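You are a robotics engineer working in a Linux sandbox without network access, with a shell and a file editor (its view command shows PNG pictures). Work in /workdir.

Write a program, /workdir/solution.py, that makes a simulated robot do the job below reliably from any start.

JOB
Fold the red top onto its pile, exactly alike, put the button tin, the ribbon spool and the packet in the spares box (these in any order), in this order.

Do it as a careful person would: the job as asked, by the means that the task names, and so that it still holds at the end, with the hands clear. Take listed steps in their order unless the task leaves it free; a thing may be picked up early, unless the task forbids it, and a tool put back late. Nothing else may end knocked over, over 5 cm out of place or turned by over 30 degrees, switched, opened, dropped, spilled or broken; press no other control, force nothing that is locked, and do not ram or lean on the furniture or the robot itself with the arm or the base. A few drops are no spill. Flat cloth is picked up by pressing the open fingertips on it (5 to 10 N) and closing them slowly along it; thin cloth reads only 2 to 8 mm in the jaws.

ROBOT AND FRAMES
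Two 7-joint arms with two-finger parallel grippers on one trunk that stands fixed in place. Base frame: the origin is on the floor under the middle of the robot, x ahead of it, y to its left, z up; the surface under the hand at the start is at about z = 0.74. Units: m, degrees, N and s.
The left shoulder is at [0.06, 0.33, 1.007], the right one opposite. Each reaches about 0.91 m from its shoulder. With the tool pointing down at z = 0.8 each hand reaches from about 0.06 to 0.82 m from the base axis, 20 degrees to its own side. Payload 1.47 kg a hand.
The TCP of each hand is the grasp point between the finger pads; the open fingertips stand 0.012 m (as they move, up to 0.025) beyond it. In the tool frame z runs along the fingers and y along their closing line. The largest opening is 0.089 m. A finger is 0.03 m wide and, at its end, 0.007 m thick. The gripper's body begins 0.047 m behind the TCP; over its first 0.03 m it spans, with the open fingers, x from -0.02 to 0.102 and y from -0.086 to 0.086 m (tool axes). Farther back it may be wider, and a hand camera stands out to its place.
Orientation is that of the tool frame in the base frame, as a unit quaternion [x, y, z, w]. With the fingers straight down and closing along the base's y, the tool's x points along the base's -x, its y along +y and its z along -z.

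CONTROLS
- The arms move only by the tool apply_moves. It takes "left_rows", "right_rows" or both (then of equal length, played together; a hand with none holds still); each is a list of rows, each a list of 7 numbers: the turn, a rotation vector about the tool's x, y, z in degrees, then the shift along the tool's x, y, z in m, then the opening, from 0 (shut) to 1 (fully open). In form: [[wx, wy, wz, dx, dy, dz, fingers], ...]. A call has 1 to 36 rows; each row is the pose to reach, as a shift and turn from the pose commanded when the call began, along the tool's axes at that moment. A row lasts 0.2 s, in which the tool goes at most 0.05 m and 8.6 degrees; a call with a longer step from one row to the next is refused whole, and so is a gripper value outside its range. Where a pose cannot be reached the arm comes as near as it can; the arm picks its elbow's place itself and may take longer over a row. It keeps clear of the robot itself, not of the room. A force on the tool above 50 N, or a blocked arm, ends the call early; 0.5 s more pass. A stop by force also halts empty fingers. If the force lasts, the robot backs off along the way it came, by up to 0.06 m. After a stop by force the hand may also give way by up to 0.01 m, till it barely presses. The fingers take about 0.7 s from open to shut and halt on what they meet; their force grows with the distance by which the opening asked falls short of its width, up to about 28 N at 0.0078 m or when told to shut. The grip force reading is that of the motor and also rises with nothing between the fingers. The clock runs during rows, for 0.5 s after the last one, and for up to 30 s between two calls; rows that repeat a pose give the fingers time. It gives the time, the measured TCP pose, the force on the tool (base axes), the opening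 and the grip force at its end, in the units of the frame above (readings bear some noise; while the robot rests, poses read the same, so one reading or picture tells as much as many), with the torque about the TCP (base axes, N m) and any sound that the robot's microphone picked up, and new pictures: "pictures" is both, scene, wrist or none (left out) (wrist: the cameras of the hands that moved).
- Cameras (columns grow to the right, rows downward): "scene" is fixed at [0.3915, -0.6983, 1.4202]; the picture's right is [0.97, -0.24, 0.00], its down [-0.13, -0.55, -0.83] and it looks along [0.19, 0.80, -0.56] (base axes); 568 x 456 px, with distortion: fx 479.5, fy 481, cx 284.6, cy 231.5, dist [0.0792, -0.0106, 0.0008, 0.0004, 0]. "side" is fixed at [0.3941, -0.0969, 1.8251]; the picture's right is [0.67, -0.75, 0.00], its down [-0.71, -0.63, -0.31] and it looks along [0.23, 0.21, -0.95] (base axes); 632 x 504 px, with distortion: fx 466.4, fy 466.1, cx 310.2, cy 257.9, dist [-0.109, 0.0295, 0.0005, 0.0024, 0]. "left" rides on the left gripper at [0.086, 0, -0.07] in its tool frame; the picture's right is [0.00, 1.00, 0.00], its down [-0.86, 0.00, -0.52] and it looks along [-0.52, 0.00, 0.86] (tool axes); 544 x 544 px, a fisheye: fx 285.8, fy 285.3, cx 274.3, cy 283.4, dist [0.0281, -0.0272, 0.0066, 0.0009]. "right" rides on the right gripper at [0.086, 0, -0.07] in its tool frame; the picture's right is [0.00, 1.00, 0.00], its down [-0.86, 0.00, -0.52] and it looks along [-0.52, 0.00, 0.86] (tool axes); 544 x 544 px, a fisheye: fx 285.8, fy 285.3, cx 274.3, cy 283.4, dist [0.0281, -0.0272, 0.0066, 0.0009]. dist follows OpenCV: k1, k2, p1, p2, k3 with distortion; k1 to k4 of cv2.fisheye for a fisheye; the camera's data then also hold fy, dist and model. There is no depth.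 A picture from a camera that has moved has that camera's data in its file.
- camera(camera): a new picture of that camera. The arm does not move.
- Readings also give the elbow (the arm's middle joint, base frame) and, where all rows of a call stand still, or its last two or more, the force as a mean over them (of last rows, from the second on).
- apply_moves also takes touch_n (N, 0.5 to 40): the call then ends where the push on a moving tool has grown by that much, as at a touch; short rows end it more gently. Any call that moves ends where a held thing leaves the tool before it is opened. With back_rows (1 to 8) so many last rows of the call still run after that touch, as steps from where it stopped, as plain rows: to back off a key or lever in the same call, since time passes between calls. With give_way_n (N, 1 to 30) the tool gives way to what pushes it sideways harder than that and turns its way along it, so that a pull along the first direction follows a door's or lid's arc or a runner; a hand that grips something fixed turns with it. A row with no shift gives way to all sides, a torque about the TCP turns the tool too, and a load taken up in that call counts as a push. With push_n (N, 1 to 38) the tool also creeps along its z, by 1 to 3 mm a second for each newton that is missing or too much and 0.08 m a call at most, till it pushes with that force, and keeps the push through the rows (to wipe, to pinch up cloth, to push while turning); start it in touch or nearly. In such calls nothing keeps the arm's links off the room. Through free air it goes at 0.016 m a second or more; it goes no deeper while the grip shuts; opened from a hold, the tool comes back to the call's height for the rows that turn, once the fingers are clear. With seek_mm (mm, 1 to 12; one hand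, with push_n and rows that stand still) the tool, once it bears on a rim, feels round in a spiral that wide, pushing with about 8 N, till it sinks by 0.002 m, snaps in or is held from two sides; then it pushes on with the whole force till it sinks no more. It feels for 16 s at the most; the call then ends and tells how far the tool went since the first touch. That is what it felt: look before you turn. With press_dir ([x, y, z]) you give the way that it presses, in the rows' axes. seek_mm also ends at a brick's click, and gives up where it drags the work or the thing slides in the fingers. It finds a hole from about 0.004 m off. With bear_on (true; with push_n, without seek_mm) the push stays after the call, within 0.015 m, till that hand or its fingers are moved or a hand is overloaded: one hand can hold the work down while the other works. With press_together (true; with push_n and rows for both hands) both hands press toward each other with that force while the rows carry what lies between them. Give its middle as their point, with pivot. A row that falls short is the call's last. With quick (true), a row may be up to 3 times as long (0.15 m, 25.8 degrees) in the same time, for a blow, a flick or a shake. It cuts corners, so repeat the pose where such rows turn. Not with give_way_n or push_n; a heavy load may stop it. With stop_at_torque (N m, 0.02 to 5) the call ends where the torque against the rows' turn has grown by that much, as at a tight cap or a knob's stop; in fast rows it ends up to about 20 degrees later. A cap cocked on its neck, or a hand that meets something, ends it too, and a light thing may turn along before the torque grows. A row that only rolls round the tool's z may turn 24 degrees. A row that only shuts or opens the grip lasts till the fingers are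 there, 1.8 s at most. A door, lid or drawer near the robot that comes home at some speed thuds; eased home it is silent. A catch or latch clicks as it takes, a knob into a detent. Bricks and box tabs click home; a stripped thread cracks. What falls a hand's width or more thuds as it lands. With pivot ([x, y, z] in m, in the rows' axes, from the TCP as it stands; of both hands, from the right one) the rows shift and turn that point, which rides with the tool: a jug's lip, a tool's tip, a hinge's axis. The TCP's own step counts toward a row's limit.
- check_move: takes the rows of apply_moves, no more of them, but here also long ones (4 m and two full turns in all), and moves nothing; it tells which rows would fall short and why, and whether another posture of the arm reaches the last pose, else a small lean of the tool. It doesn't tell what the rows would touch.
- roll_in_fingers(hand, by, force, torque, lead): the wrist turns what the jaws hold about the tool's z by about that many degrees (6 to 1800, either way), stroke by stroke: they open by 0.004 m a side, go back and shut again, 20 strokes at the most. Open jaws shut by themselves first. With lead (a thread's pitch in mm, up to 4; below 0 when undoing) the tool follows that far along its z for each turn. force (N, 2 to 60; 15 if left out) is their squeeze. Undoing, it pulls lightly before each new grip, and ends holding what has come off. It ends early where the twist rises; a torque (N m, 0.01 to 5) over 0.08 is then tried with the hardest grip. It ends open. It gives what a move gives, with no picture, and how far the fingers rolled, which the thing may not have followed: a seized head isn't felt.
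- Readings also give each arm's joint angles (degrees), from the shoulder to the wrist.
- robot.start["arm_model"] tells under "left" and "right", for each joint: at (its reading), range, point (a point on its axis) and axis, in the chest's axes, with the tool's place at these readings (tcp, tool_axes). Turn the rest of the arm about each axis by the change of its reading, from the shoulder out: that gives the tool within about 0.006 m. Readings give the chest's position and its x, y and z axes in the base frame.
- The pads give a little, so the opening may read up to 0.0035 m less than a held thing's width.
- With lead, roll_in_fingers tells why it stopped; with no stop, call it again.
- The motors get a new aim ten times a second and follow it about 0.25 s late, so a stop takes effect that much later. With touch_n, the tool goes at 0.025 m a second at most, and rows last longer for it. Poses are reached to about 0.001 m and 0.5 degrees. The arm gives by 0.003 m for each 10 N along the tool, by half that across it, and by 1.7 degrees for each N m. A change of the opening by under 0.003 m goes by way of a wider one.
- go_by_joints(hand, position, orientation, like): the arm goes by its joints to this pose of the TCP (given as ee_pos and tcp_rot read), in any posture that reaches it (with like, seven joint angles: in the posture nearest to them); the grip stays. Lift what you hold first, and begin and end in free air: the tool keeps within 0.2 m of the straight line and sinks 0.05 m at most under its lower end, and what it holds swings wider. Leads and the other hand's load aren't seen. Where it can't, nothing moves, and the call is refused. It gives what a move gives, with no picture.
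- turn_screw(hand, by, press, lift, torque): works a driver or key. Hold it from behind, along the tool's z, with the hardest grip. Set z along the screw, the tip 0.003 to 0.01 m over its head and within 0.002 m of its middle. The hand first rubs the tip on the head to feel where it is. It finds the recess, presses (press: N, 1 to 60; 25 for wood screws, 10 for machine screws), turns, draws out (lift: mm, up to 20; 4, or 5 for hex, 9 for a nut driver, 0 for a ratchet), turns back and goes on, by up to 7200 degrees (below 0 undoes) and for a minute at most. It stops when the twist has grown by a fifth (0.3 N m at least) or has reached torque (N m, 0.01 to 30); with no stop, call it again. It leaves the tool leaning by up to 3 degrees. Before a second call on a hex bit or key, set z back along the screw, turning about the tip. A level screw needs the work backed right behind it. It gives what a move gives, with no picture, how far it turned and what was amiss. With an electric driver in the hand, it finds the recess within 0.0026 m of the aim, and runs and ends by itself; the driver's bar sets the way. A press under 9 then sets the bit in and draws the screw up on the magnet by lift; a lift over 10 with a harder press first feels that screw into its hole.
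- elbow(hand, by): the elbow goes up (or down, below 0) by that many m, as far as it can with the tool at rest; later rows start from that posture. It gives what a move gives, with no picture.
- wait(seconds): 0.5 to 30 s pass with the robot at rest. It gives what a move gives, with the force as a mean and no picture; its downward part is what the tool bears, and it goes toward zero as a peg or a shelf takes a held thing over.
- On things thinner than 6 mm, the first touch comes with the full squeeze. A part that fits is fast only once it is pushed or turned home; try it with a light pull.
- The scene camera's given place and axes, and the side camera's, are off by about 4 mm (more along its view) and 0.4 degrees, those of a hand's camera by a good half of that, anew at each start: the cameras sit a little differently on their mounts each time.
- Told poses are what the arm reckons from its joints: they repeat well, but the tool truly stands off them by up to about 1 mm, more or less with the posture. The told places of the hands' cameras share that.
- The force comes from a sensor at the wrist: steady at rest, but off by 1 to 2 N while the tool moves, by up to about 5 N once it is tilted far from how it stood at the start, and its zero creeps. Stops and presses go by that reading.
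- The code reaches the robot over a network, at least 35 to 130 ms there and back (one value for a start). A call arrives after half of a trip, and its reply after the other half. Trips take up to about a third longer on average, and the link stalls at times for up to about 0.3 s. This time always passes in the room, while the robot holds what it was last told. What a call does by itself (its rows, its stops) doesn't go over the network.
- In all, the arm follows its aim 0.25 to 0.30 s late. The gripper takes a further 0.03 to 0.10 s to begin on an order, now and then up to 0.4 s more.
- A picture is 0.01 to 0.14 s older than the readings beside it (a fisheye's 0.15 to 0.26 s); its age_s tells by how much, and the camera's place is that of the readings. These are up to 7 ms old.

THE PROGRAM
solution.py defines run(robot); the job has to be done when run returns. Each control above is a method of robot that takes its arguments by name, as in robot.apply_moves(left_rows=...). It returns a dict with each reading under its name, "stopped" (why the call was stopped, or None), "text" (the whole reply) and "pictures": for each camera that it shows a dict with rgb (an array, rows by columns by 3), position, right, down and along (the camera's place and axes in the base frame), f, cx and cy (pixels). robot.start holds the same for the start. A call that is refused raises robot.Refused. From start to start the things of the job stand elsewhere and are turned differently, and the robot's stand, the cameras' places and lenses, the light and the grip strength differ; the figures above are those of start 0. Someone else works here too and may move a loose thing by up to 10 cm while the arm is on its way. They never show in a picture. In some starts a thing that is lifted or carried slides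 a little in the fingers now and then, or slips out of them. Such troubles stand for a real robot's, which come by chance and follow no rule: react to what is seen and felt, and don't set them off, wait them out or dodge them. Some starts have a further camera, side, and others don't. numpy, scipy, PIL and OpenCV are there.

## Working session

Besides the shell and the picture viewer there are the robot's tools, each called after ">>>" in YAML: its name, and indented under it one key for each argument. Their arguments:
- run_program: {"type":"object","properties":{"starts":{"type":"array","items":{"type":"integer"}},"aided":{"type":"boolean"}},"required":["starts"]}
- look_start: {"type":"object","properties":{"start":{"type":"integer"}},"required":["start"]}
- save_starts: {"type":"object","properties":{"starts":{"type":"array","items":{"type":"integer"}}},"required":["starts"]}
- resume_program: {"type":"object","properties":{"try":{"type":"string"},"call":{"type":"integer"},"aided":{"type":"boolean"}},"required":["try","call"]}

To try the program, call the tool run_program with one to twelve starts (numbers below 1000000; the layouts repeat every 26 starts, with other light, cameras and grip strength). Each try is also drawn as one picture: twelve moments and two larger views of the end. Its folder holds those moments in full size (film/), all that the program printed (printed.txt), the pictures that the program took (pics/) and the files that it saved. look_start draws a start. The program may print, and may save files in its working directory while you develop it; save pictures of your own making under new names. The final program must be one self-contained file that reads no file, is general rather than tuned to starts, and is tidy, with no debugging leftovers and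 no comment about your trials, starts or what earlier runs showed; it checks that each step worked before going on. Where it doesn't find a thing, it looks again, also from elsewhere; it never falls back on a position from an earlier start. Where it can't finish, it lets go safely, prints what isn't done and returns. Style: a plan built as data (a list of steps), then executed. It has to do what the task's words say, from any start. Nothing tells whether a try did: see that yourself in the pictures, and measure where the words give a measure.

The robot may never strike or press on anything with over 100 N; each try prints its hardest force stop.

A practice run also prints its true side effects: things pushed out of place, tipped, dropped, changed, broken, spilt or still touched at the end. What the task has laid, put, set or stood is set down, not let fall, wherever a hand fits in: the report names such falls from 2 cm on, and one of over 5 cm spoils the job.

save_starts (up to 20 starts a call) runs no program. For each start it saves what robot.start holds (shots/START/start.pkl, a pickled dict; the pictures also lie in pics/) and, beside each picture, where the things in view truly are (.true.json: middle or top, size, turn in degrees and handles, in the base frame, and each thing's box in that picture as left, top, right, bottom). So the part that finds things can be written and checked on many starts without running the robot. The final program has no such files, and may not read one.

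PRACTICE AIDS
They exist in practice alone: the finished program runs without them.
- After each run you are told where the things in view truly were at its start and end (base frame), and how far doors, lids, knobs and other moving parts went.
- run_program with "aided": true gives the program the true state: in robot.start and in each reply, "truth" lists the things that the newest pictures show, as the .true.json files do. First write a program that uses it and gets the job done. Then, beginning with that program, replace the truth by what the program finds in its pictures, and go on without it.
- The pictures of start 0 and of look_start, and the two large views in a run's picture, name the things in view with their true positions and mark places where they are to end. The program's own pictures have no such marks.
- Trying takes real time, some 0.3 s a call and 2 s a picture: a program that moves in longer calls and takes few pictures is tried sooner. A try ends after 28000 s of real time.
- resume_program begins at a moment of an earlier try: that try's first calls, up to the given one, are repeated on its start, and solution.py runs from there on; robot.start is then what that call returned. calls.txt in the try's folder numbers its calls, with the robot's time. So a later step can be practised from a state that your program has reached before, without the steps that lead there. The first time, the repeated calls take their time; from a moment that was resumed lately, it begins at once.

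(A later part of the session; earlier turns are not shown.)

>>> run_program:
  starts: [1,34,37,7,22,13,3,24,38,35,42,20]
  aided: true

```text
start 1: the program ran to its end; ended at 264 s after 127 calls; force stops 0; side effects: none; picture: runs/028_start1/film.png
truly, at the start (base frame, m): red top middle [0.404, 0.18, 0.772], its own corners (two of the hem, then the upper outer ends) [[0.387, 0.103, 0.741], [0.398, 0.175, 0.741], [0.512, 0.201, 0.741], [0.315, 0.148, 0.741]], the middle of its top edge [0.448, 0.255, 0.745], 21% lying open; button tin middle [0.625, -0.229, 0.759], turned -22.0 degrees; spares box top [0.612, -0.341, 0.753], turned -89.0 degrees; ribbon spool middle [0.624, -0.037, 0.752], turned 122.0 degrees; packet middle [0.543, -0.081, 0.755], turned 97.0 degrees; folded red top middle [0.348, -0.272, 0.801], turned -91.0 degrees; folded red top middle [0.355, -0.267, 0.78], turned -90.0 degrees; folded red top middle [0.348, -0.275, 0.759], turned -92.0 degrees; order board middle [0.348, -0.271, 0.744], turned -91.0 degrees; spares board middle [0.611, -0.261, 0.744], turned -89.0 degrees; spares box middle [0.612, -0.341, 0.766], turned -89.0 degrees
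truly, at the end (base frame, m): red top middle [0.339, -0.267, 0.825], its own corners (two of the hem, then the upper outer ends) [[0.435, -0.228, 0.814], [0.459, -0.295, 0.822], [0.353, -0.239, 0.834], [0.37, -0.212, 0.828]], the middle of its top edge [0.445, -0.267, 0.823], 26% lying open; button tin middle [0.625, -0.229, 0.759], turned -22.0 degrees; spares box top [0.612, -0.341, 0.753], turned -89.0 degrees; ribbon spool middle [0.765, -0.196, 0.752], turned 123.0 degrees; packet middle [0.605, -0.158, 0.759], turned 96.0 degrees; folded red top middle [0.348, -0.272, 0.801], turned -91.0 degrees; folded red top middle [0.355, -0.267, 0.78], turned -90.0 degrees; folded red top middle [0.348, -0.275, 0.759], turned -92.0 degrees; order board middle [0.348, -0.271, 0.744], turned -91.0 degrees; spares box middle [0.612, -0.341, 0.766], turned -89.0 degrees; spares board middle [0.611, -0.261, 0.744], turned -89.0 degrees
make room for folding: a hand fell short of its pose
fold in the left side: a hand fell short of its pose
All done.

start 34: the program ran to its end; ended at 304 s after 149 calls; force stops 0; side effects: none; picture: runs/028_start34/film.png
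truly, at the start (base frame, m): red top middle [0.408, 0.176, 0.772], its own corners (two of the hem, then the upper outer ends) [[0.421, 0.098, 0.741], [0.405, 0.169, 0.741], [0.501, 0.236, 0.741], [0.338, 0.113, 0.741]], the middle of its top edge [0.422, 0.262, 0.745], 20% lying open; button tin middle [0.746, -0.072, 0.75], turned 136.0 degrees; spares box top [0.61, -0.24, 0.753], turned -90.0 degrees; ribbon spool middle [0.602, 0.018, 0.757], turned -97.0 degrees; packet middle [0.739, 0.139, 0.75], turned -41.0 degrees; folded red top middle [0.36, -0.203, 0.801], turned -89.0 degrees
truly, at the end (base frame, m): red top middle [0.346, -0.201, 0.824], its own corners (two of the hem, then the upper outer ends) [[0.39, -0.109, 0.805], [0.437, -0.224, 0.815], [0.392, -0.169, 0.841], [0.366, -0.131, 0.829]], the middle of its top edge [0.465, -0.213, 0.813], 30% lying open; button tin middle [0.764, -0.167, 0.75], turned 136.0 degrees; spares box top [0.611, -0.232, 0.753], turned -91.0 degrees; ribbon spool middle [0.637, -0.09, 0.761], turned -97.0 degrees; packet middle [0.575, -0.112, 0.759], turned -43.0 degrees; folded red top middle [0.36, -0.203, 0.801], turned -89.0 degrees; folded red top middle [0.368, -0.197, 0.78], turned -88.0 degrees; folded red top middle [0.36, -0.205, 0.759], turned -91.0 degrees; order board middle [0.36, -0.202, 0.744], turned -89.0 degrees; spares box middle [0.611, -0.232, 0.766], turned -91.0 degrees; spares board middle [0.612, -0.152, 0.744], turned -91.0 degrees
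make room for folding: stopped in row 7 (right hand): the held thing left the tool; the commanded pose is now the measured one
fold in the left side: a hand fell short of its pose
All done.

start 37: the program ran to its end; ended at 280 s after 132 calls; force stops 0; side effects: none; picture: runs/028_start37/film.png
truly, at the start (base frame, m): red top middle [0.49, 0.163, 0.772], its own corners (two of the hem, then the upper outer ends) [[0.486, 0.084, 0.741], [0.486, 0.157, 0.741], [0.594, 0.201, 0.741], [0.407, 0.117, 0.741]], the middle of its top edge [0.522, 0.244, 0.745], 20% lying open; button tin middle [0.698, -0.075, 0.757], turned -163.0 degrees; spares box top [0.74, -0.318, 0.753], turned -84.0 degrees; ribbon spool middle [0.752, -0.17, 0.761], turned 153.0 degrees; packet middle [0.625, -0.097, 0.757], turned 168.0 degrees
truly, at the end (base frame, m): red top middle [0.448, -0.299, 0.826], its own corners (two of the hem, then the upper outer ends) [[0.552, -0.22, 0.813], [0.549, -0.321, 0.818], [0.451, -0.283, 0.833], [0.454, -0.202, 0.791]], the middle of its top edge [0.56, -0.299, 0.813], 27% lying open; button tin middle [0.702, -0.073, 0.757], turned -162.0 degrees; spares box top [0.741, -0.318, 0.753], turned -85.0 degrees; ribbon spool middle [0.754, -0.169, 0.761], turned 153.0 degrees; packet middle [0.475, -0.104, 0.75], turned 168.0 degrees; folded red top middle [0.468, -0.304, 0.801], turned -89.0 degrees; folded red top middle [0.475, -0.298, 0.78], turned -88.0 degrees; folded red top middle [0.468, -0.306, 0.759], turned -90.0 degrees; order board middle [0.467, -0.304, 0.744], turned -89.0 degrees; spares box middle [0.741, -0.318, 0.766], turned -85.0 degrees; spares board middle [0.734, -0.238, 0.744], turned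 -85.0 degrees
fold in the left side: a hand fell short of its pose
All done.

start 7: the program ran to its end; ended at 295 s after 142 calls; force stops 0; side effects: none; picture: runs/028_start7/film.png
truly, at the start (base frame, m): red top middle [0.421, 0.094, 0.772], its own corners (two of the hem, then the upper outer ends) [[0.414, 0.015, 0.741], [0.417, 0.088, 0.741], [0.526, 0.128, 0.741], [0.337, 0.052, 0.741]], the middle of its top edge [0.456, 0.174, 0.745], 20% lying open; button tin middle [0.76, -0.208, 0.75], turned 102.0 degrees; spares box top [0.618, -0.347, 0.753], turned -89.0 degrees; ribbon spool middle [0.594, -0.159, 0.761], turned 117.0 degrees; packet middle [0.764, 0.033, 0.75], turned -21.0 degrees; folded red top middle [0.356, -0.349, 0.801], turned -95.0 degrees; folded red top middle [0.362, -0.347, 0.78], turned -94.0 degrees; folded red top middle [0.356, -0.355, 0.759], turned -96.0 degrees
truly, at the end (base frame, m): red top middle [0.345, -0.34, 0.824], its own corners (two of the hem, then the upper outer ends) [[0.407, -0.293, 0.818], [0.447, -0.402, 0.819], [0.368, -0.344, 0.827], [0.343, -0.292, 0.82]], the middle of its top edge [0.462, -0.355, 0.813], 29% lying open; button tin middle [0.76, -0.208, 0.75], turned 102.0 degrees; spares box top [0.618, -0.347, 0.753], turned -89.0 degrees; ribbon spool middle [0.594, -0.159, 0.761], turned 117.0 degrees; packet middle [0.735, -0.084, 0.75], turned -24.0 degrees; folded red top middle [0.356, -0.349, 0.801], turned -95.0 degrees; folded red top middle [0.362, -0.347, 0.78], turned -94.0 degrees; folded red top middle [0.356, -0.355, 0.759], turned -96.0 degrees; order board middle [0.356, -0.348, 0.744], turned -95.0 degrees; spares box middle [0.618, -0.347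, 0.766], turned -89.0 degrees; spares board middle [0.617, -0.267, 0.744], turned -89.0 degrees
make room for folding: stopped in row 12 (left hand): the held thing left the tool; the commanded pose is now the measured one
make room for folding: a hand fell short of its pose
fold in the left side: a hand fell short of its pose
All done.

start 22: the program ran to its end; ended at 324 s after 156 calls; force stops 0; side effects: none; picture: runs/028_start22/film.png
truly, at the start (base frame, m): red top middle [0.387, 0.24, 0.772], its own corners (two of the hem, then the upper outer ends) [[0.373, 0.162, 0.741], [0.381, 0.234, 0.741], [0.494, 0.265, 0.741], [0.299, 0.204, 0.741]], the middle of its top edge [0.428, 0.316, 0.745], 20% lying open; button tin middle [0.592, 0.121, 0.75], turned 98.0 degrees; spares box top [0.609, -0.255, 0.753], turned -90.0 degrees; ribbon spool middle [0.739, -0.068, 0.752], turned 170.0 degrees; packet middle [0.5, -0.038, 0.755], turned -174.0 degrees; folded red top middle [0.353, -0.245, 0.801], turned -92.0 degrees; folded red top middle [0.359, -0.241, 0.78], turned -91.0 degrees; folded red top middle [0.353, -0.249, 0.759], turned -93.0 degrees
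truly, at the end (base frame, m): red top middle [0.432, 0.121, 0.747], its own corners (two of the hem, then the upper outer ends) [[0.334, -0.05, 0.742], [0.455, -0.13, 0.759], [0.288, 0.115, 0.742], [0.327, 0.299, 0.745]], the middle of its top edge [0.461, 0.31, 0.747], 54% lying open; button tin middle [0.768, -0.172, 0.75], turned 100.0 degrees; spares box top [0.609, -0.255, 0.753], turned -90.0 degrees; ribbon spool middle [0.766, -0.253, 0.752], turned 170.0 degrees; packet middle [0.765, -0.349, 0.75], turned -174.0 degrees; spares box middle [0.609, -0.255, 0.766], turned -90.0 degrees; spares board middle [0.61, -0.175, 0.744], turned -90.0 degrees; folded red top middle [0.353, -0.245, 0.801], turned -92.0 degrees; folded red top middle [0.359, -0.241, 0.78], turned -91.0 degrees
fold in the left side: a hand fell short of its pose
fold in the left side: a hand fell short of its pose
shift: a hand fell short of its pose
fold in the right side: a hand fell short of its pose
smooth it: a hand fell short of its pose
draw it near: a hand fell short of its pose
turn it face down: a hand fell short of its pose
Not done: spread the top out; turn it face down; draw it near; smooth it; fold in the right side; shift; fold in the left side; fold in the right seam; fold in the left seam; fold the top in half; lay it on its pile

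start 13: the program ran to its end; ended at 316 s after 147 calls; force stops 0; side effects: none; picture: runs/028_start13/film.png
truly, at the start (base frame, m): red top middle [0.489, 0.168, 0.772], its own corners (two of the hem, then the upper outer ends) [[0.481, 0.089, 0.741], [0.485, 0.161, 0.741], [0.595, 0.199, 0.741], [0.404, 0.126, 0.741]], the middle of its top edge [0.526, 0.246, 0.745], 20% lying open; button tin middle [0.629, -0.088, 0.759], turned -74.0 degrees; spares box top [0.611, -0.303, 0.753], turned -90.0 degrees; ribbon spool middle [0.756, -0.143, 0.752], turned -111.0 degrees; packet middle [0.698, 0.013, 0.75], turned -134.0 degrees; folded red top middle [0.349, -0.29, 0.801], turned -87.0 degrees; folded red top middle [0.357, -0.282, 0.78], turned -85.0 degrees; folded red top middle [0.352, -0.29, 0.759], turned -88.0 degrees
truly, at the end (base frame, m): red top middle [0.445, 0.08, 0.748], its own corners (two of the hem, then the upper outer ends) [[0.502, -0.166, 0.765], [0.358, -0.07, 0.742], [0.303, 0.254, 0.741], [0.389, 0.059, 0.741]], the middle of its top edge [0.517, 0.274, 0.742], 58% lying open; button tin middle [0.782, -0.339, 0.75], turned -74.0 degrees; spares box top [0.611, -0.303, 0.753], turned -90.0 degrees; ribbon spool middle [0.756, -0.143, 0.752], turned -111.0 degrees; packet middle [0.763, -0.245, 0.75], turned -132.0 degrees; spares board middle [0.612, -0.223, 0.744], turned -90.0 degrees; spares box middle [0.611, -0.303, 0.766], turned -90.0 degrees; folded red top middle [0.349, -0.29, 0.801], turned -87.0 degrees; folded red top middle [0.357, -0.282, 0.78], turned -86.0 degrees
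shift: a hand fell short of its pose
fold in the right side: a hand fell short of its pose
smooth it: a hand fell short of its pose
draw it near: a hand fell short of its pose
turn it face down: a hand fell short of its pose
Not done: spread the top out; turn it face down; draw it near; smooth it; fold in the right side; shift; fold in the left side; fold in the right seam; fold in the left seam; fold the top in half; lay it on its pile

start 3: the program ran to its end; ended at 256 s after 124 calls; force stops 0; side effects: none; picture: runs/028_start3/film.png
truly, at the start (base frame, m): red top middle [0.403, 0.052, 0.772], its own corners (two of the hem, then the upper outer ends) [[0.409, -0.027, 0.741], [0.399, 0.045, 0.741], [0.5, 0.103, 0.741], [0.327, -0.005, 0.741]], the middle of its top edge [0.423, 0.136, 0.745], 21% lying open; button tin middle [0.667, -0.219, 0.759], turned -37.0 degrees; spares box top [0.61, -0.34, 0.753], turned -90.0 degrees; ribbon spool middle [0.515, -0.117, 0.758], turned 86.0 degrees; packet middle [0.58, -0.212, 0.759], turned -164.0 degrees; folded red top middle [0.368, -0.356, 0.801], turned -90.0 degrees; folded red top middle [0.375, -0.351, 0.78], turned -89.0 degrees; folded red top middle [0.368, -0.359, 0.759], turned -92.0 degrees; order board middle [0.368, -0.356, 0.744], turned -90.0 degrees; spares box middle [0.61, -0.34, 0.766], turned -90.0 degrees
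truly, at the end (base frame, m): red top middle [0.353, -0.352, 0.826], its own corners (two of the hem, then the upper outer ends) [[0.414, -0.306, 0.823], [0.447, -0.392, 0.818], [0.383, -0.327, 0.846], [0.369, -0.314, 0.84]], the middle of its top edge [0.47, -0.358, 0.813], 29% lying open; button tin middle [0.667, -0.219, 0.759], turned -37.0 degrees; spares box top [0.61, -0.34, 0.753], turned -90.0 degrees; ribbon spool middle [0.772, -0.177, 0.752], turned 90.0 degrees; packet middle [0.58, -0.212, 0.759], turned -164.0 degrees; folded red top middle [0.368, -0.356, 0.801], turned -90.0 degrees; folded red top middle [0.375, -0.351, 0.78], turned -89.0 degrees; folded red top middle [0.368, -0.359, 0.759], turned -92.0 degrees; order board middle [0.368, -0.356, 0.744], turned -90.0 degrees; spares box middle [0.61, -0.34, 0.766], turned -90.0 degrees; spares board middle [0.61, -0.26, 0.744], turned -90.0 degrees
fold in the left side: a hand fell short of its pose
All done.

start 24: the program ran to its end; ended at 240 s after 124 calls; force stops 0; side effects: none; picture: runs/028_start24/film.png
truly, at the start (base frame, m): red top middle [0.377, 0.241, 0.772], its own corners (two of the hem, then the upper outer ends) [[0.348, 0.167, 0.741], [0.371, 0.236, 0.741], [0.487, 0.244, 0.741], [0.284, 0.223, 0.741]], the middle of its top edge [0.432, 0.307, 0.745], 20% lying open; button tin middle [0.742, -0.161, 0.75], turned 94.0 degrees; spares box top [0.61, -0.24, 0.753], turned -90.0 degrees; ribbon spool middle [0.632, -0.018, 0.761], turned 4.0 degrees; packet middle [0.526, -0.009, 0.759], turned 35.0 degrees
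truly, at the end (base frame, m): red top middle [0.456, 0.158, 0.745], its own corners (two of the hem, then the upper outer ends) [[0.669, 0.285, 0.755], [0.666, 0.102, 0.762], [0.37, 0.149, 0.751], [0.349, 0.362, 0.754]], the middle of its top edge [0.259, 0.123, 0.742], 76% lying open; button tin middle [0.742, -0.161, 0.75], turned 94.0 degrees; spares box top [0.617, -0.257, 0.753], turned -98.0 degrees; ribbon spool middle [0.774, -0.251, 0.752], turned 2.0 degrees; packet middle [0.633, -0.125, 0.759], turned 28.0 degrees; spares box middle [0.617, -0.257, 0.766], turned -98.0 degrees; spares board middle [0.628, -0.178, 0.744], turned -98.0 degrees; folded red top middle [0.357, -0.23, 0.801], turned -93.0 degrees; folded red top middle [0.363, -0.226, 0.78], turned -92.0 degrees; folded red top middle [0.357, -0.234, 0.759], turned -94.0 degrees
make room for folding: stopped in row 7 (right hand): the held thing left the tool; the commanded pose is now the measured one
shift: a hand fell short of its pose
fold in the right side: a hand fell short of its pose
smooth it: a hand fell short of its pose
draw it near: a hand fell short of its pose
turn it face down: a hand fell short of its pose
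Not done: make room for folding; spread the top out; turn it face down; draw it near; smooth it; fold in the right side; shift; fold in the left side; fold in the right seam; fold in the left seam; fold the top in half; lay it on its pile

start 38: the program ran to its end; ended at 247 s after 119 calls; force stops 0; side effects: none; picture: runs/028_start38/film.png
truly, at the start (base frame, m): red top middle [0.397, -0.05, 0.772], its own corners (two of the hem, then the upper outer ends) [[0.397, -0.13, 0.741], [0.393, -0.057, 0.741], [0.498, -0.007, 0.741], [0.317, -0.101, 0.741]], the middle of its top edge [0.424, 0.032, 0.745], 20% lying open; button tin middle [0.62, -0.125, 0.75], turned 67.0 degrees; spares box top [0.615, -0.456, 0.753], turned -98.0 degrees; ribbon spool middle [0.713, -0.136, 0.752], turned 157.0 degrees; packet middle [0.663, -0.331, 0.759], turned -99.0 degrees; folded red top middle [0.354, -0.428, 0.801], turned -91.0 degrees; folded red top middle [0.361, -0.423, 0.78], turned -90.0 degrees; folded red top middle [0.354, -0.431, 0.759], turned -92.0 degrees; order board middle [0.354, -0.427, 0.744], turned -91.0 degrees
truly, at the end (base frame, m): red top middle [0.345, -0.424, 0.825], its own corners (two of the hem, then the upper outer ends) [[0.431, -0.405, 0.822], [0.448, -0.444, 0.816], [0.348, -0.422, 0.824], [0.378, -0.415, 0.826]], the middle of its top edge [0.454, -0.428, 0.813], 27% lying open; button tin middle [0.497, -0.223, 0.75], turned 67.0 degrees; spares box top [0.615, -0.456, 0.753], turned -98.0 degrees; ribbon spool middle [0.713, -0.136, 0.752], turned 157.0 degrees; packet middle [0.663, -0.331, 0.759], turned -99.0 degrees; folded red top middle [0.354, -0.428, 0.801], turned -91.0 degrees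; folded red top middle [0.361, -0.423, 0.78], turned -90.0 degrees; folded red top middle [0.354, -0.431, 0.759], turned -92.0 degrees; order board middle [0.354, -0.427, 0.744], turned -91.0 degrees; spares box middle [0.615, -0.456, 0.766], turned -98.0 degrees; spares board middle [0.626, -0.376, 0.744], turned -98.0 degrees
fold in the left side: a hand fell short of its pose
All done.

start 35: the program ran to its end; ended at 281 s after 144 calls; force stops 0; side effects: none; picture: runs/028_start35/film.png
truly, at the start (base frame, m): red top middle [0.469, 0.046, 0.772], its own corners (two of the hem, then the upper outer ends) [[0.484, -0.032, 0.741], [0.467, 0.038, 0.741], [0.561, 0.107, 0.741], [0.4, -0.019, 0.741]], the middle of its top edge [0.481, 0.132, 0.745], 21% lying open; button tin middle [0.619, 0.054, 0.75], turned -93.0 degrees; spares box top [0.639, -0.295, 0.753], turned -167.0 degrees; ribbon spool middle [0.703, -0.157, 0.759], turned -31.0 degrees; packet middle [0.529, -0.103, 0.759], turned 20.0 degrees; folded red top middle [0.348, -0.36, 0.801], turned -87.0 degrees; folded red top middle [0.355, -0.352, 0.78], turned -86.0 degrees; folded red top middle [0.351, -0.36, 0.759], turned -88.0 degrees; order board middle [0.348, -0.359, 0.744], turned -87.0 degrees
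truly, at the end (base frame, m): red top middle [0.327, -0.358, 0.826], its own corners (two of the hem, then the upper outer ends) [[0.393, -0.274, 0.815], [0.443, -0.384, 0.816], [0.332, -0.333, 0.846], [0.356, -0.315, 0.824]], the middle of its top edge [0.444, -0.361, 0.813], 28% lying open; button tin middle [0.777, -0.217, 0.75], turned -93.0 degrees; spares box top [0.639, -0.295, 0.753], turned -167.0 degrees; ribbon spool middle [0.703, -0.157, 0.759], turned -31.0 degrees; packet middle [0.603, -0.162, 0.759], turned 18.0 degrees; folded red top middle [0.348, -0.36, 0.801], turned -87.0 degrees; folded red top middle [0.355, -0.352, 0.78], turned -86.0 degrees; folded red top middle [0.351, -0.36, 0.759], turned -88.0 degrees; order board middle [0.348, -0.359, 0.744], turned -87.0 degrees; spares board middle [0.61, -0.26, 0.744], turned -90.0 degrees
make room for folding: a hand fell short of its pose
find the red top, its pile and the spares: a hand fell short of its pose
fold in the left side: a hand fell short of its pose
All done.

start 42: the program ran to its end; ended at 283 s after 138 calls; force stops 0; side effects: none; picture: runs/028_start42/film.png
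truly, at the start (base frame, m): red top middle [0.378, 0.106, 0.772], its own corners (two of the hem, then the upper outer ends) [[0.37, 0.027, 0.741], [0.374, 0.099, 0.741], [0.483, 0.138, 0.741], [0.294, 0.064, 0.741]], the middle of its top edge [0.414, 0.185, 0.745], 20% lying open; button tin middle [0.753, -0.137, 0.75], turned -1.0 degrees; spares box top [0.662, -0.321, 0.753], turned -96.0 degrees; ribbon spool middle [0.662, -0.126, 0.761], turned 105.0 degrees; packet middle [0.659, 0.021, 0.75], turned -104.0 degrees
truly, at the end (base frame, m): red top middle [0.329, -0.234, 0.836], its own corners (two of the hem, then the upper outer ends) [[0.362, -0.221, 0.813], [0.349, -0.206, 0.813], [0.341, -0.203, 0.842], [0.378, -0.24, 0.837]], the middle of its top edge [0.463, -0.205, 0.827], 18% lying open; button tin middle [0.753, -0.137, 0.75], turned -1.0 degrees; spares box top [0.662, -0.321, 0.753], turned -96.0 degrees; ribbon spool middle [0.662, -0.126, 0.761], turned 105.0 degrees; packet middle [0.595, -0.183, 0.759], turned -102.0 degrees; folded red top middle [0.356, -0.248, 0.801], turned -94.0 degrees; folded red top middle [0.362, -0.246, 0.78], turned -93.0 degrees; folded red top middle [0.356, -0.254, 0.759], turned -96.0 degrees; order board middle [0.356, -0.247, 0.744], turned -94.0 degrees; spares board middle [0.607, -0.271, 0.744], turned -89.0 degrees
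fold in the left side: a hand fell short of its pose
shift: a hand fell short of its pose
All done.

start 20: the program ran to its end; ended at 71 s after 39 calls; force stops 0; side effects: none; picture: runs/028_start20/film.png
truly, at the start (base frame, m): red top middle [0.452, 0.167, 0.772], its own corners (two of the hem, then the upper outer ends) [[0.452, 0.087, 0.741], [0.448, 0.16, 0.741], [0.553, 0.21, 0.741], [0.372, 0.116, 0.741]], the middle of its top edge [0.479, 0.249, 0.745], 20% lying open; button tin middle [0.702, -0.037, 0.758], turned -130.0 degrees; spares box top [0.632, -0.281, 0.753], turned -93.0 degrees; ribbon spool middle [0.649, -0.165, 0.761], turned -120.0 degrees; packet middle [0.576, -0.018, 0.756], turned 119.0 degrees; folded red top middle [0.361, -0.304, 0.801], turned -90.0 degrees; folded red top middle [0.369, -0.298, 0.78], turned -89.0 degrees; folded red top middle [0.361, -0.307, 0.759], turned -92.0 degrees; order board middle [0.361, -0.303, 0.744], turned -90.0 degrees; spares board middle [0.636, -0.201, 0.744], turned -93.0 degrees
truly, at the end (base frame, m): red top middle [0.452, 0.167, 0.772], its own corners (two of the hem, then the upper outer ends) [[0.452, 0.087, 0.741], [0.448, 0.16, 0.741], [0.553, 0.21, 0.741], [0.372, 0.116, 0.741]], the middle of its top edge [0.479, 0.249, 0.745], 20% lying open; button tin middle [0.724, -0.038, 0.756], turned -120.0 degrees; spares box top [0.639, -0.281, 0.753], turned -97.0 degrees; ribbon spool middle [0.665, -0.167, 0.761], turned -124.0 degrees; packet middle [0.46, -0.112, 0.75], turned 156.0 degrees; spares board middle [0.649, -0.202, 0.744], turned -97.0 degrees; spares box middle [0.639, -0.281, 0.766], turned -97.0 degrees; folded red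 top middle [0.361, -0.304, 0.801], turned -90.0 degrees; folded red top middle [0.369, -0.298, 0.78], turned -89.0 degrees
make room for folding: the fingers didn't get the packet
make room for folding: stopped in row 3 (right hand): the held thing left the tool; the commanded pose is now the measured one
Not done: make room for folding; spread the top out; turn it face down; draw it near; smooth it; fold in the right side; shift; fold in the left side; fold in the right seam; fold in the left seam; fold the top in half; lay it on its pile
```

```bash
cd /workdir/runs && for s in 1 38 13 35; do echo "== $s"; grep -B1 -E "MOVE TROUBLE" 028_start$s/log.txt | cut -c1-700 | head -8; done
```

```text
== 1
   TEXT right hand out of reach, approached as far as the arm can: row 1 (row 1: the arm is stretched; short by 0.005 m and 0.0 degrees) right joints allow a turn about the tool's z of: [200.0, -160.0] [4.7, -18.9, -0.2, 118.3, 0.0, 80.6, 4.4] [11.1, 72.8, -1.3, 25.8, 1.4, 81.3, -17.1]
   MOVE TROUBLE a hand fell short of its pose ('right', [nan, nan, 0.737, nan, nan, nan, nan], [0.769, -0.194, 0.799, 207.656, 0.084, 0.139, 0.0], [11.1, 72.8, -1.3, 25.8, 1.4, 81.3, -17.1], [0.0, 0.1, -0.3])
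--
   TEXT left hand out of reach, approached as far as the arm can: row 7 (row 7: the arm would meet the other arm; short by 0.034 m and 4.0 degrees) left joints allow a turn about the tool's z of: [260.0, -110.0] right joints allow a turn about the tool's z of: [10.0,  [17.1, 11.6, 32.8, 123.0, -24.1, 69.8, 63.4] [25.8, 61.2, 19.4, 54.9, -19.0, 61.8, 43.5]
   MOVE TROUBLE a hand fell short of its pose ('left', [0.367, 0.008, 0.775, 180.0, -0.0, 38.0, nan], [0.368, 0.086, 0.837, 180.0, 0.231, 25.878, 0.0], [17.1, 11.6, 32.8, 123.0, -24.1, 69.8, 63.4], [-0.7, -0.1, 0.0]) ('right', [0.646, 0.07, 0.758, 180.0, 1.652, 1.128, nan], [0.645, 0.09, 0.771, 179.771, 3.674, 2.859, 0.0], [25.8, 61.2, 19.4, 54.9, -19.0, 61.8, 43.5], [0.2, 0.3, 0.2])
== 38
   TEXT left hand out of reach, approached as far as the arm can: row 7 (row 7: the arm would meet the other arm; short by 0.047 m and 6.0 degrees) left joints allow a turn about the tool's z of: [260.0, -110.0] right joints allow a turn about the tool's z of: [20.0,  [20.0, 14.4, 30.2, 121.5, -25.8, 70.0, 63.9] [24.1, 61.2, 20.8, 56.8, -20.8, 60.5, 44.5]
   MOVE TROUBLE a hand fell short of its pose ('left', [0.371, 0.017, 0.775, 178.782, 0.808, 37.991, nan], [0.373, 0.084, 0.826, 178.939, 0.366, 27.068, 0.0], [20.0, 14.4, 30.2, 121.5, -25.8, 70.0, 63.9], [-0.3, -0.5, 0.5]) ('right', [0.648, 0.07, 0.758, 178.782, 3.307, 2.25, nan], [0.648, 0.081, 0.763, 178.968, 3.808, 2.717, 0.0], [24.1, 61.2, 20.8, 56.8, -20.8, 60.5, 44.5], [0.3, 0.9, 0.1])
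== 13
   TEXT left hand out of reach, approached as far as the arm can: row 8 (row 8: the arm would meet the other arm; short by 0.005 m and 1.0 degrees) left joints allow a turn about the tool's z of: [30.0, 0.0] [-62.2, -8.9, 93.9, 98.3, 8.9, 81.1, 61.6] [40.4, 35.3, -14.2, 76.2, 8.5, 70.0, 115.6]
   MOVE TROUBLE a hand fell short of its pose ('left', [0.5, 0.064, 1.13, 180.0, 0.0, 0.0, 1.0], [0.446, 0.037, 1.048, 211.214, 0.11, 0.031, 1.0], [-62.2, -8.9, 93.9, 98.3, 8.9, 81.1, 61.6], [-0.1, 0.0, 0.2])
--
   TEXT left hand out of reach, approached as far as the arm can: row 1 (row 1: the arm would meet the other arm; short by 0.025 m and 8.0 degrees) left joints allow a turn about the tool's z of: [30.0, 0.0] [-62.5, -9.2, 93.9, 97.5, 9.1, 81.9, 61.5] [40.4, 35.1, -14.2, 75.6, 8.4, 70.8, 115.6]
   MOVE TROUBLE a hand fell short of its pose ('left', [0.5, 0.064, 1.13, 180.0, 0.0, 0.0, 1.0], [0.446, 0.037, 1.053, 211.435, 0.189, 0.172, 1.0], [-62.5, -9.2, 93.9, 97.5, 9.1, 81.9, 61.5], [0.2, 0.1, 0.1])
--
   TEXT left hand out of reach, approached as far as the arm can: row 1 (row 1: the arm would meet the other arm; short by 0.023 m and 8.0 degrees) left joints allow a turn about the tool's z of: [30.0, 0.0] [-63.0, -9.3, 94.1, 96.6, 9.3, 82.7, 61.4] [40.4, 35.0, -14.2, 75.1, 8.4, 71.5, 115.7]
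   MOVE TROUBLE a hand fell short of its pose ('left', [0.5, 0.064, 1.13, 180.0, 0.0, 0.0, 1.0], [0.446, 0.037, 1.058, 211.435, 0.189, 0.172, 1.0], [-63.0, -9.3, 94.1, 96.6, 9.3, 82.7, 61.4], [-0.2, -0.2, 0.2])
== 35
   TEXT right hand out of reach, approached as far as the arm can: row 1 (row 1: joint 4 at its end (1 is at the shoulder); short by 0.032 m and 4.0 degrees) left joints allow a turn about the tool's z of: [190.0, -180.0] right joints allow a turn about the tool's z o [4.0, -18.9, 0.4, 118.4, 0.3, 80.6, 4.5] [9.3, 82.1, 2.9, -3.7, -3.1, 95.6, -24.5]
   MOVE TROUBLE a hand fell short of its pose ('right', [nan, nan, nan, nan, nan, nan, nan], [0.773, -0.216, 0.879, 213.53, 5.974, 0.842, 1.0], [9.3, 82.1, 2.9, -3.7, -3.1, 95.6, -24.5], [-0.2, -0.3, 0.0])
--
   TEXT right hand out of reach, approached as far as the arm can: row 1 (row 1: joint 4 at its end (1 is at the shoulder); short by 0.029 m and 4.0 degrees) left joints allow a turn about the tool's z of: [190.0, -180.0] right joints allow a turn about the tool's z o [4.0, -18.9, 0.4, 117.7, 0.3, 81.2, 4.5] [9.5, 79.9, 2.8, -3.4, -3.1, 96.7, -22.7]
   MOVE TROUBLE a hand fell short of its pose ('right', [nan, nan, nan, nan, nan, nan, nan], [0.771, -0.214, 0.901, 212.112, 6.788, 0.88, 1.0], [9.5, 79.9, 2.8, -3.4, -3.1, 96.7, -22.7], [0.2, -0.3, 0.1])
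--
   TEXT left hand out of reach, approached as far as the arm can: row 6 (row 6: the arm would meet the other arm; short by 0.004 m and 1.0 degrees) left joints allow a turn about the tool's z of: [260.0, -110.0] right joints allow a turn about the tool's z of: [0.0, - [14.4, 9.7, 33.8, 124.8, -23.2, 68.7, 60.5] [27.7, 60.7, 17.2, 55.3, -17.5, 59.6, 44.8]
   MOVE TROUBLE a hand fell short of its pose ('left', [0.367, 0.015, 0.775, 179.065, 0.62, 37.995, nan], [0.37, 0.097, 0.839, 179.061, -0.141, 25.071, 0.0], [14.4, 9.7, 33.8, 124.8, -23.2, 68.7, 60.5], [0.2, 0.1, 0.2]) ('right', [0.647, 0.076, 0.758, 179.065, 3.289, 2.276, nan], [0.646, 0.102, 0.775, 178.737, 5.432, 3.725, 0.0], [27.7, 60.7, 17.2, 55.3, -17.5, 59.6, 44.8], [0.2, -0.2, -0.4])
```

```bash
cd /workdir/dev && W=225 python show.py 028 4,5,6,7 1,34,37,7,22,13,3,24,38,35,42
```

```text
(no output)
```

View /workdir/dev/a.png

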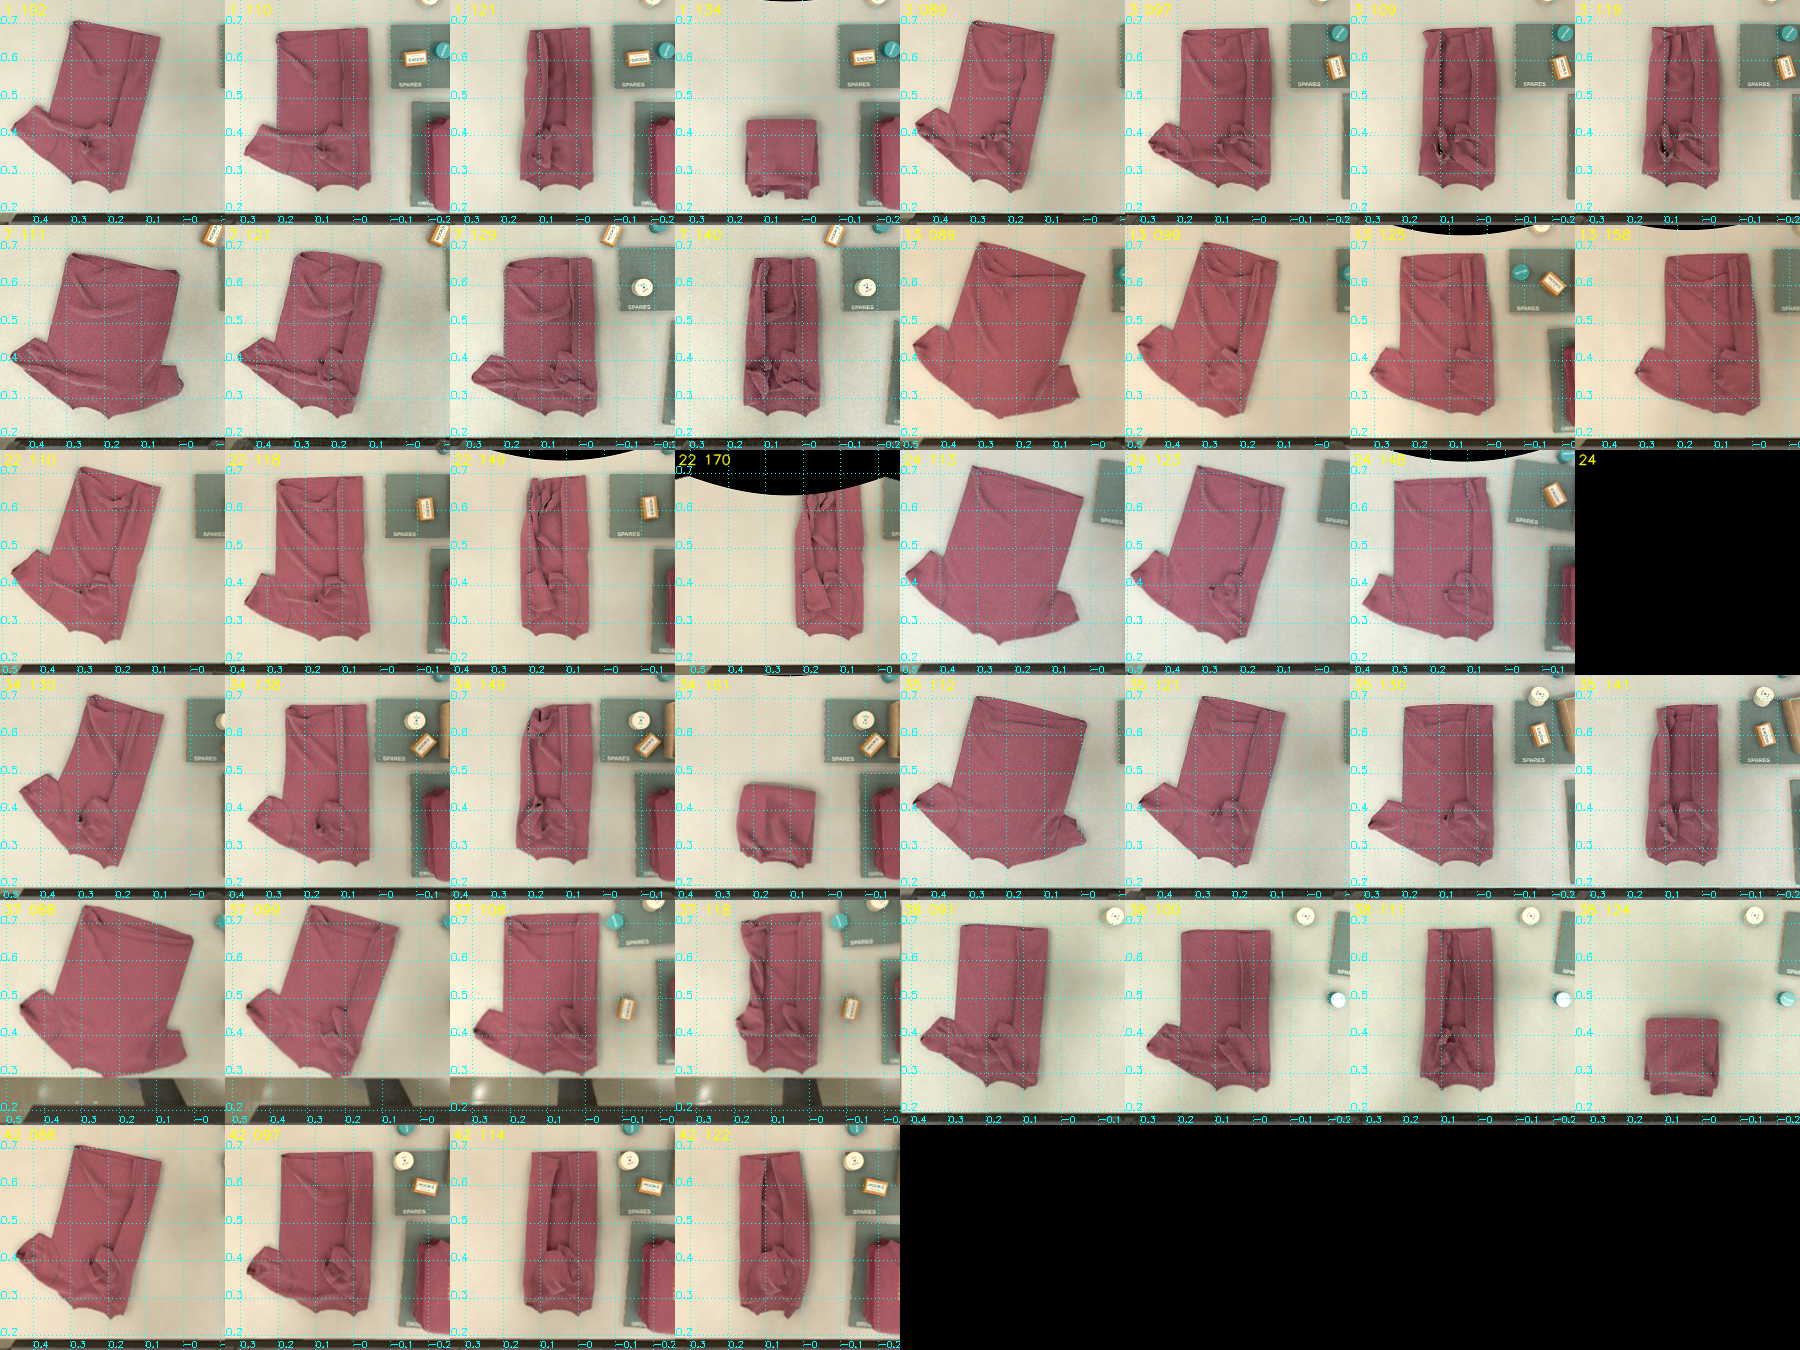

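```bash
cd /workdir/runs && cut -c1-260 028_start20/log.txt | head -40; for s in 7 35 1; do echo == $s; grep -A8 -B4 "PRINT make room" 028_start$s/log.txt | cut -c1-200; done | head -70
```

```text
20
[pile] 12/24 [0.36, -0.3] 0.0 [0.216, 0.18] 0.804 0.947
[lane] 14/29 0.193 0.573 [0.255, 0.28] -16.699
   top [[0.452,0.087,0.741],[0.448,0.16,0.741],[0.553,0.21,0.741],[0.372,0.116,0.741]] neck [0.479, 0.249, 0.745] open 0.2 z 0.851
[find] 16/35
     tin 0.87 [1 1] t25 | pool 0.63 [1 2] | cket 1.03 [3 3]a1 t10 |  box 0.75 [2 4]a-3
[over] 25/49 r:[0.579,-0.015,0.85] y300 l[0,0] Fz0 w60.9 j24 packet [-0.004, -0.004]
    cket 1.18 [-1 -1]a1 t10
[gripped] 32/63 r:[0.575,-0.02,0.744] y300 l[0,0] Fz0 w0.0 j21 0.739
PRINT make room for folding: the fingers didn't get the packet
[find] 39/76
     tin 0.83 [1 1] t18 | pool 0.64 [0 2] | cket 1.00 [5 0]a0 |  box 0.83 [2 3]a1
TROUBLE check failed: make room for folding
[find] 39/83
     tin 0.82 [1 1] t18 | pool 0.63 [0 2] | cket 0.97 [ 6 -1]a0 |  box 0.83 [1 4]a1
[over] 49/96 r:[0.496,-0.007,0.85] y156 l[0,0] Fz0 w60.3 j11 packet [-0.001, 0.002]
    cket 1.14 [5 1]a0
[gripped] 57/107 r:[0.495,-0.004,0.744] y156 l[0,0] Fz0 w34.5 j9 0.74
[carried] 59/110 r:[0.464,-0.112,0.8] y156 l[0,0] Fz0 w33.3 j8
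   TEXT right joints allow a turn about the tool's z of: [120.0, -270.0] stopped in row 3 (right hand): the held thing left the tool; the commanded pose is now the measured one [4.8, -19.0, -0.3, 118.4, -0.1, 80.5, 4.2] [20.5, 11.4, 8.0, 129.9, -2.8, 38.8, 54.
   MOVE TROUBLE stopped in row 3 (right hand): the held thing left the tool; the commanded pose is now the measured one ('right', [nan, nan, 0.738, nan, nan, nan, nan], [0.464, -0.112, 0.794, 155.875, 0.064, -0.248, 0.0], [20.5, 11.4, 8.0, 129.9, -2.8, 38.8, 5
PRINT make room for folding: stopped in row 3 (right hand): the held thing left the tool; the commanded pose is now the measured one
[find] 64/122
     tin 0.82 [0 1] t18 | pool 0.63 [-1  3] | cket 1.01 [6 2]a0 |  box 0.82 [1 5]a1
TROUBLE check failed: make room for folding
[find] 64/129
     tin 0.83 [0 1] t18 | pool 0.62 [-1  3] | cket 1.05 [5 3]a0 |  box 0.82 [1 5]a1
PRINT Not done: make room for folding; spread the top out; turn it face down; draw it near; smooth it; fold in the right side; shift; fold in the left side; fold in the right seam; fold in the left seam; fold the top in half; lay it on its pile
== 7
    cket 0.94 [ 2 -4]a-3
[gripped] 37/64 l:[0.768,0.03,0.75] y156 l[15,-6] Fz1 w34.4 j8 0.742
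   TEXT left joints allow a turn about the tool's z of: [230.0, -190.0] stopped in row 12 (left hand): the held thing left the tool; the commanded pose is now the measured one [35.2, 34.5, 5.6, 98.4, 
   MOVE TROUBLE stopped in row 12 (left hand): the held thing left the tool; the commanded pose is now the measured one ('left', [0.472, -0.137, 0.803, 156.0, 14.745, -6.211, nan], [0.57, -0.084, 0.80
PRINT make room for folding: stopped in row 12 (left hand): the held thing left the tool; the commanded pose is now the measured one
[find] 45/80
     tin 0.94 [2 2] | pool 0.58 [2 3] | cket 1.03 [ 3 -1]a0 |  box 0.76 [4 7]a-1
TROUBLE check failed: make room for folding
[find] 45/87
     tin 0.93 [2 2] | pool 0.58 [2 3] | cket 1.02 [ 3 -1]a0 |  box 0.75 [4 7]a-1
[over] 58/100 r:[0.676,-0.02,0.85] y156 l[0,0] Fz-0 w60.8 j6 packet [0.002, 0.001]
    cket 1.08 [ 5 -1]a0
[gripped] 66/110 r:[0.678,-0.018,0.744] y156 l[0,0] Fz0 w34.4 j5 0.74
   TEXT right hand out of reach, approached as far as the arm can: row 6 (row 6: the arm is stretched; short by 0.019 m and 0.0 degrees) right joints allow a turn about the tool's z of: [130.0, -220.0
   MOVE TROUBLE a hand fell short of its pose ('right', [0.772, -0.117, 0.8, 156.0, 0.0, 0.0, nan], [0.738, -0.085, 0.797, 155.626, -0.112, 0.024, 0.0], [18.9, 72.0, 3.9, 27.6, -3.7, 80.6, 45.1], [-0.
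PRINT make room for folding: a hand fell short of its pose
[find] 76/134
     tin 0.92 [1 2] | pool 0.57 [2 2] | cket 1.05 [2 1]a0 |  box 0.76 [3 7]a-1
[ready] 85/148 [71.3, -50.8, -28.1, 157.6, -36.9, 55.7, 43.3]
   top [[0.414,0.015,0.741],[0.417,0.088,0.741],[0.526,0.128,0.741],[0.337,0.052,0.741]] neck [0.456, 0.174, 0.745] open 0.2 z 0.851
[shut] 90/217 l:[0.342,0.058,0.748] y156 l[18,-8] Fz5 w2.8 j-32 r:[0.508,0.123,0.747] y119 l[-10,18] Fz5 w3.1 j6
[taut] 98/398 l:[0.473,0.431,1.14] y47 l[0,0] Fz-0 w2.8 j-52 r:[0.367,-0.029,1.14] y207 l[0,0] Fz-1 w3.1 j13 0.236 0.2 4.3 scene
   top [[0.444,0.317,0.856],[0.352,0.037,0.86],[0.372,-0.016,1.128],[0.477,0.431,1.131]] neck [0.429, 0.189, 1.058] open 0.19 z 1.153
[release] 103/482 l:[0.574,0.403,0.748] y47 l[0,0] Fz1 w2.8 j-84 r:[0.47,-0.049,0.748] y207 l[0,0] Fz2 w3.6 j11
== 35
[down] 62/112 r:[0.775,-0.218,0.745] y215 l[0,0] Fz-0 w39.2 j4 0.741
   TEXT right hand out of reach, approached as far as the arm can: row 3 (row 3: joint 4 at its end (1 is at the shoulder); short by 0.03 m and 4.0 degrees) right joints allow a turn about the tool's 
   TEXT right hand out of reach, approached as far as the arm can: row 1 (row 1: joint 4 at its end (1 is at the shoulder); short by 0.032 m and 4.0 degrees) left joints allow a turn about the tool's 
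   MOVE TROUBLE a hand fell short of its pose ('right', [nan, nan, nan, nan, nan, nan, nan], [0.773, -0.216, 0.879, 213.53, 5.974, 0.842, 1.0], [9.3, 82.1, 2.9, -3.7, -3.1, 95.6, -24.5], [-0.2, -0.3, 
PRINT make room for folding: a hand fell short of its pose
   TEXT right hand out of reach, approached as far as the arm can: row 1 (row 1: joint 4 at its end (1 is at the shoulder); short by 0.012 m and 3.0 degrees) right joints allow a turn about the tool's
TROUBLE check failed: make room for folding
   TEXT right hand out of reach, approached as far as the arm can: row 1 (row 1: joint 4 at its end (1 is at the shoulder); short by 0.007 m and 1.0 degrees) right joints allow a turn about the tool's
   TEXT right hand out of reach, approached as far as the arm can: row 1 (row 1: joint 4 at its end (1 is at the shoulder); short by 0.029 m and 4.0 degrees) left joints allow a turn about the tool's 
   MOVE TROUBLE a hand fell short of its pose ('right', [nan, nan, nan, nan, nan, nan, nan], [0.771, -0.214, 0.901, 212.112, 6.788, 0.88, 1.0], [9.5, 79.9, 2.8, -3.4, -3.1, 96.7, -22.7], [0.2, -0.3, 0
PRINT find the red top, its pile and the spares: a hand fell short of its pose
TROUBLE check failed: find the red top, its pile and the spares
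[pile] 79/138 [0.343, -0.358] 3.576 [0.216, 0.181] 0.808 0.924
== 1
[gripped] 53/96 r:[0.629,-0.034,0.744] y207 l[0,0] Fz0 w43.5 j6 0.74
[carried] 56/102 r:[0.772,-0.194,0.799] y207 l[0,0] Fz-0 w43.5 j-1
   TEXT right hand out of reach, approached as far as the arm can: row 1 (row 1: the arm is stretched; short by 0.005 m and 0.0 degrees) right joints allow a turn about the tool's z of: [200.0, -160.0
   MOVE TROUBLE a hand fell short of its pose ('right', [nan, nan, 0.737, nan, nan, nan, nan], [0.769, -0.194, 0.799, 207.656, 0.084, 0.139, 0.0], [11.1, 72.8, -1.3, 25.8, 1.4, 81.3, -17.1], [0.0, 0.1
PRINT make room for folding: a hand fell short of its pose
[find] 65/121
     tin 0.89 [1 0] | pool 0.31 [1 1] | cket 1.09 [1 0]a0 |  box 0.75 [5 5]a-1
[ready] 76/136 [5.1, -67.8, 10.2, 167.6, 18.4, 61.8, -25.9]
   top [[0.387,0.103,0.741],[0.398,0.175,0.741],[0.512,0.201,0.741],[0.315,0.148,0.741]] neck [0.448, 0.255, 0.745] open 0.21 z 0.851
[shut] 81/234 l:[0.323,0.161,0.748] y150 l[18,-10] Fz4 w4.0 j-5 r:[0.496,0.207,0.748] y113 l[-7,19] Fz5 w2.7 j4
[taut] 89/408 l:[0.475,0.431,1.14] y46 l[0,0] Fz-0 w3.5 j-46 r:[0.365,-0.016,1.14] y206 l[0,0] Fz-0 w2.7 j11 0.23 0.5 3.6 scene
   top [[0.444,0.324,0.844],[0.357,0.049,0.853],[0.377,0.0,1.135],[0.482,0.433,1.125]] neck [0.438, 0.208, 1.05] open 0.19 z 1.153
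[release] 94/497 l:[0.577,0.401,0.748] y46 l[0,0] Fz1 w3.5 j-47 r:[0.469,-0.038,0.748] y206 l[0,0] Fz3 w2.7 j7
```

```bash
cd /workdir/runs && ls 028_start20/pics | grep png | tr '\n' ' '; sed -n 14,32p 027_start105/calls.txt | cut -c1-200
```

```text
000_left.png 000_right.png 000_scene.png 000_side.png 005_right.png 007_right.png 010_right.png 012_left.png 014_right.png 018_right.png 028_right.png 029_right.png 034_right.png 046_right.png 047_right.png 14 23.7 s apply_moves
15 23.8 s camera
16 25.7 s apply_moves
17 26.8 s apply_moves
18 30.7 s apply_moves
19 33.5 s apply_moves
20 34.9 s apply_moves
21 36.3 s apply_moves
22 39.8 s apply_moves
23 39.9 s camera
24 42.7 s camera
25 47.1 s apply_moves
26 48.3 s apply_moves
27 48.4 s camera
28 50.3 s apply_moves
29 51.4 s apply_moves
30 56.0 s apply_moves
31 58.6 s apply_moves
32 60.6 s apply_moves
```

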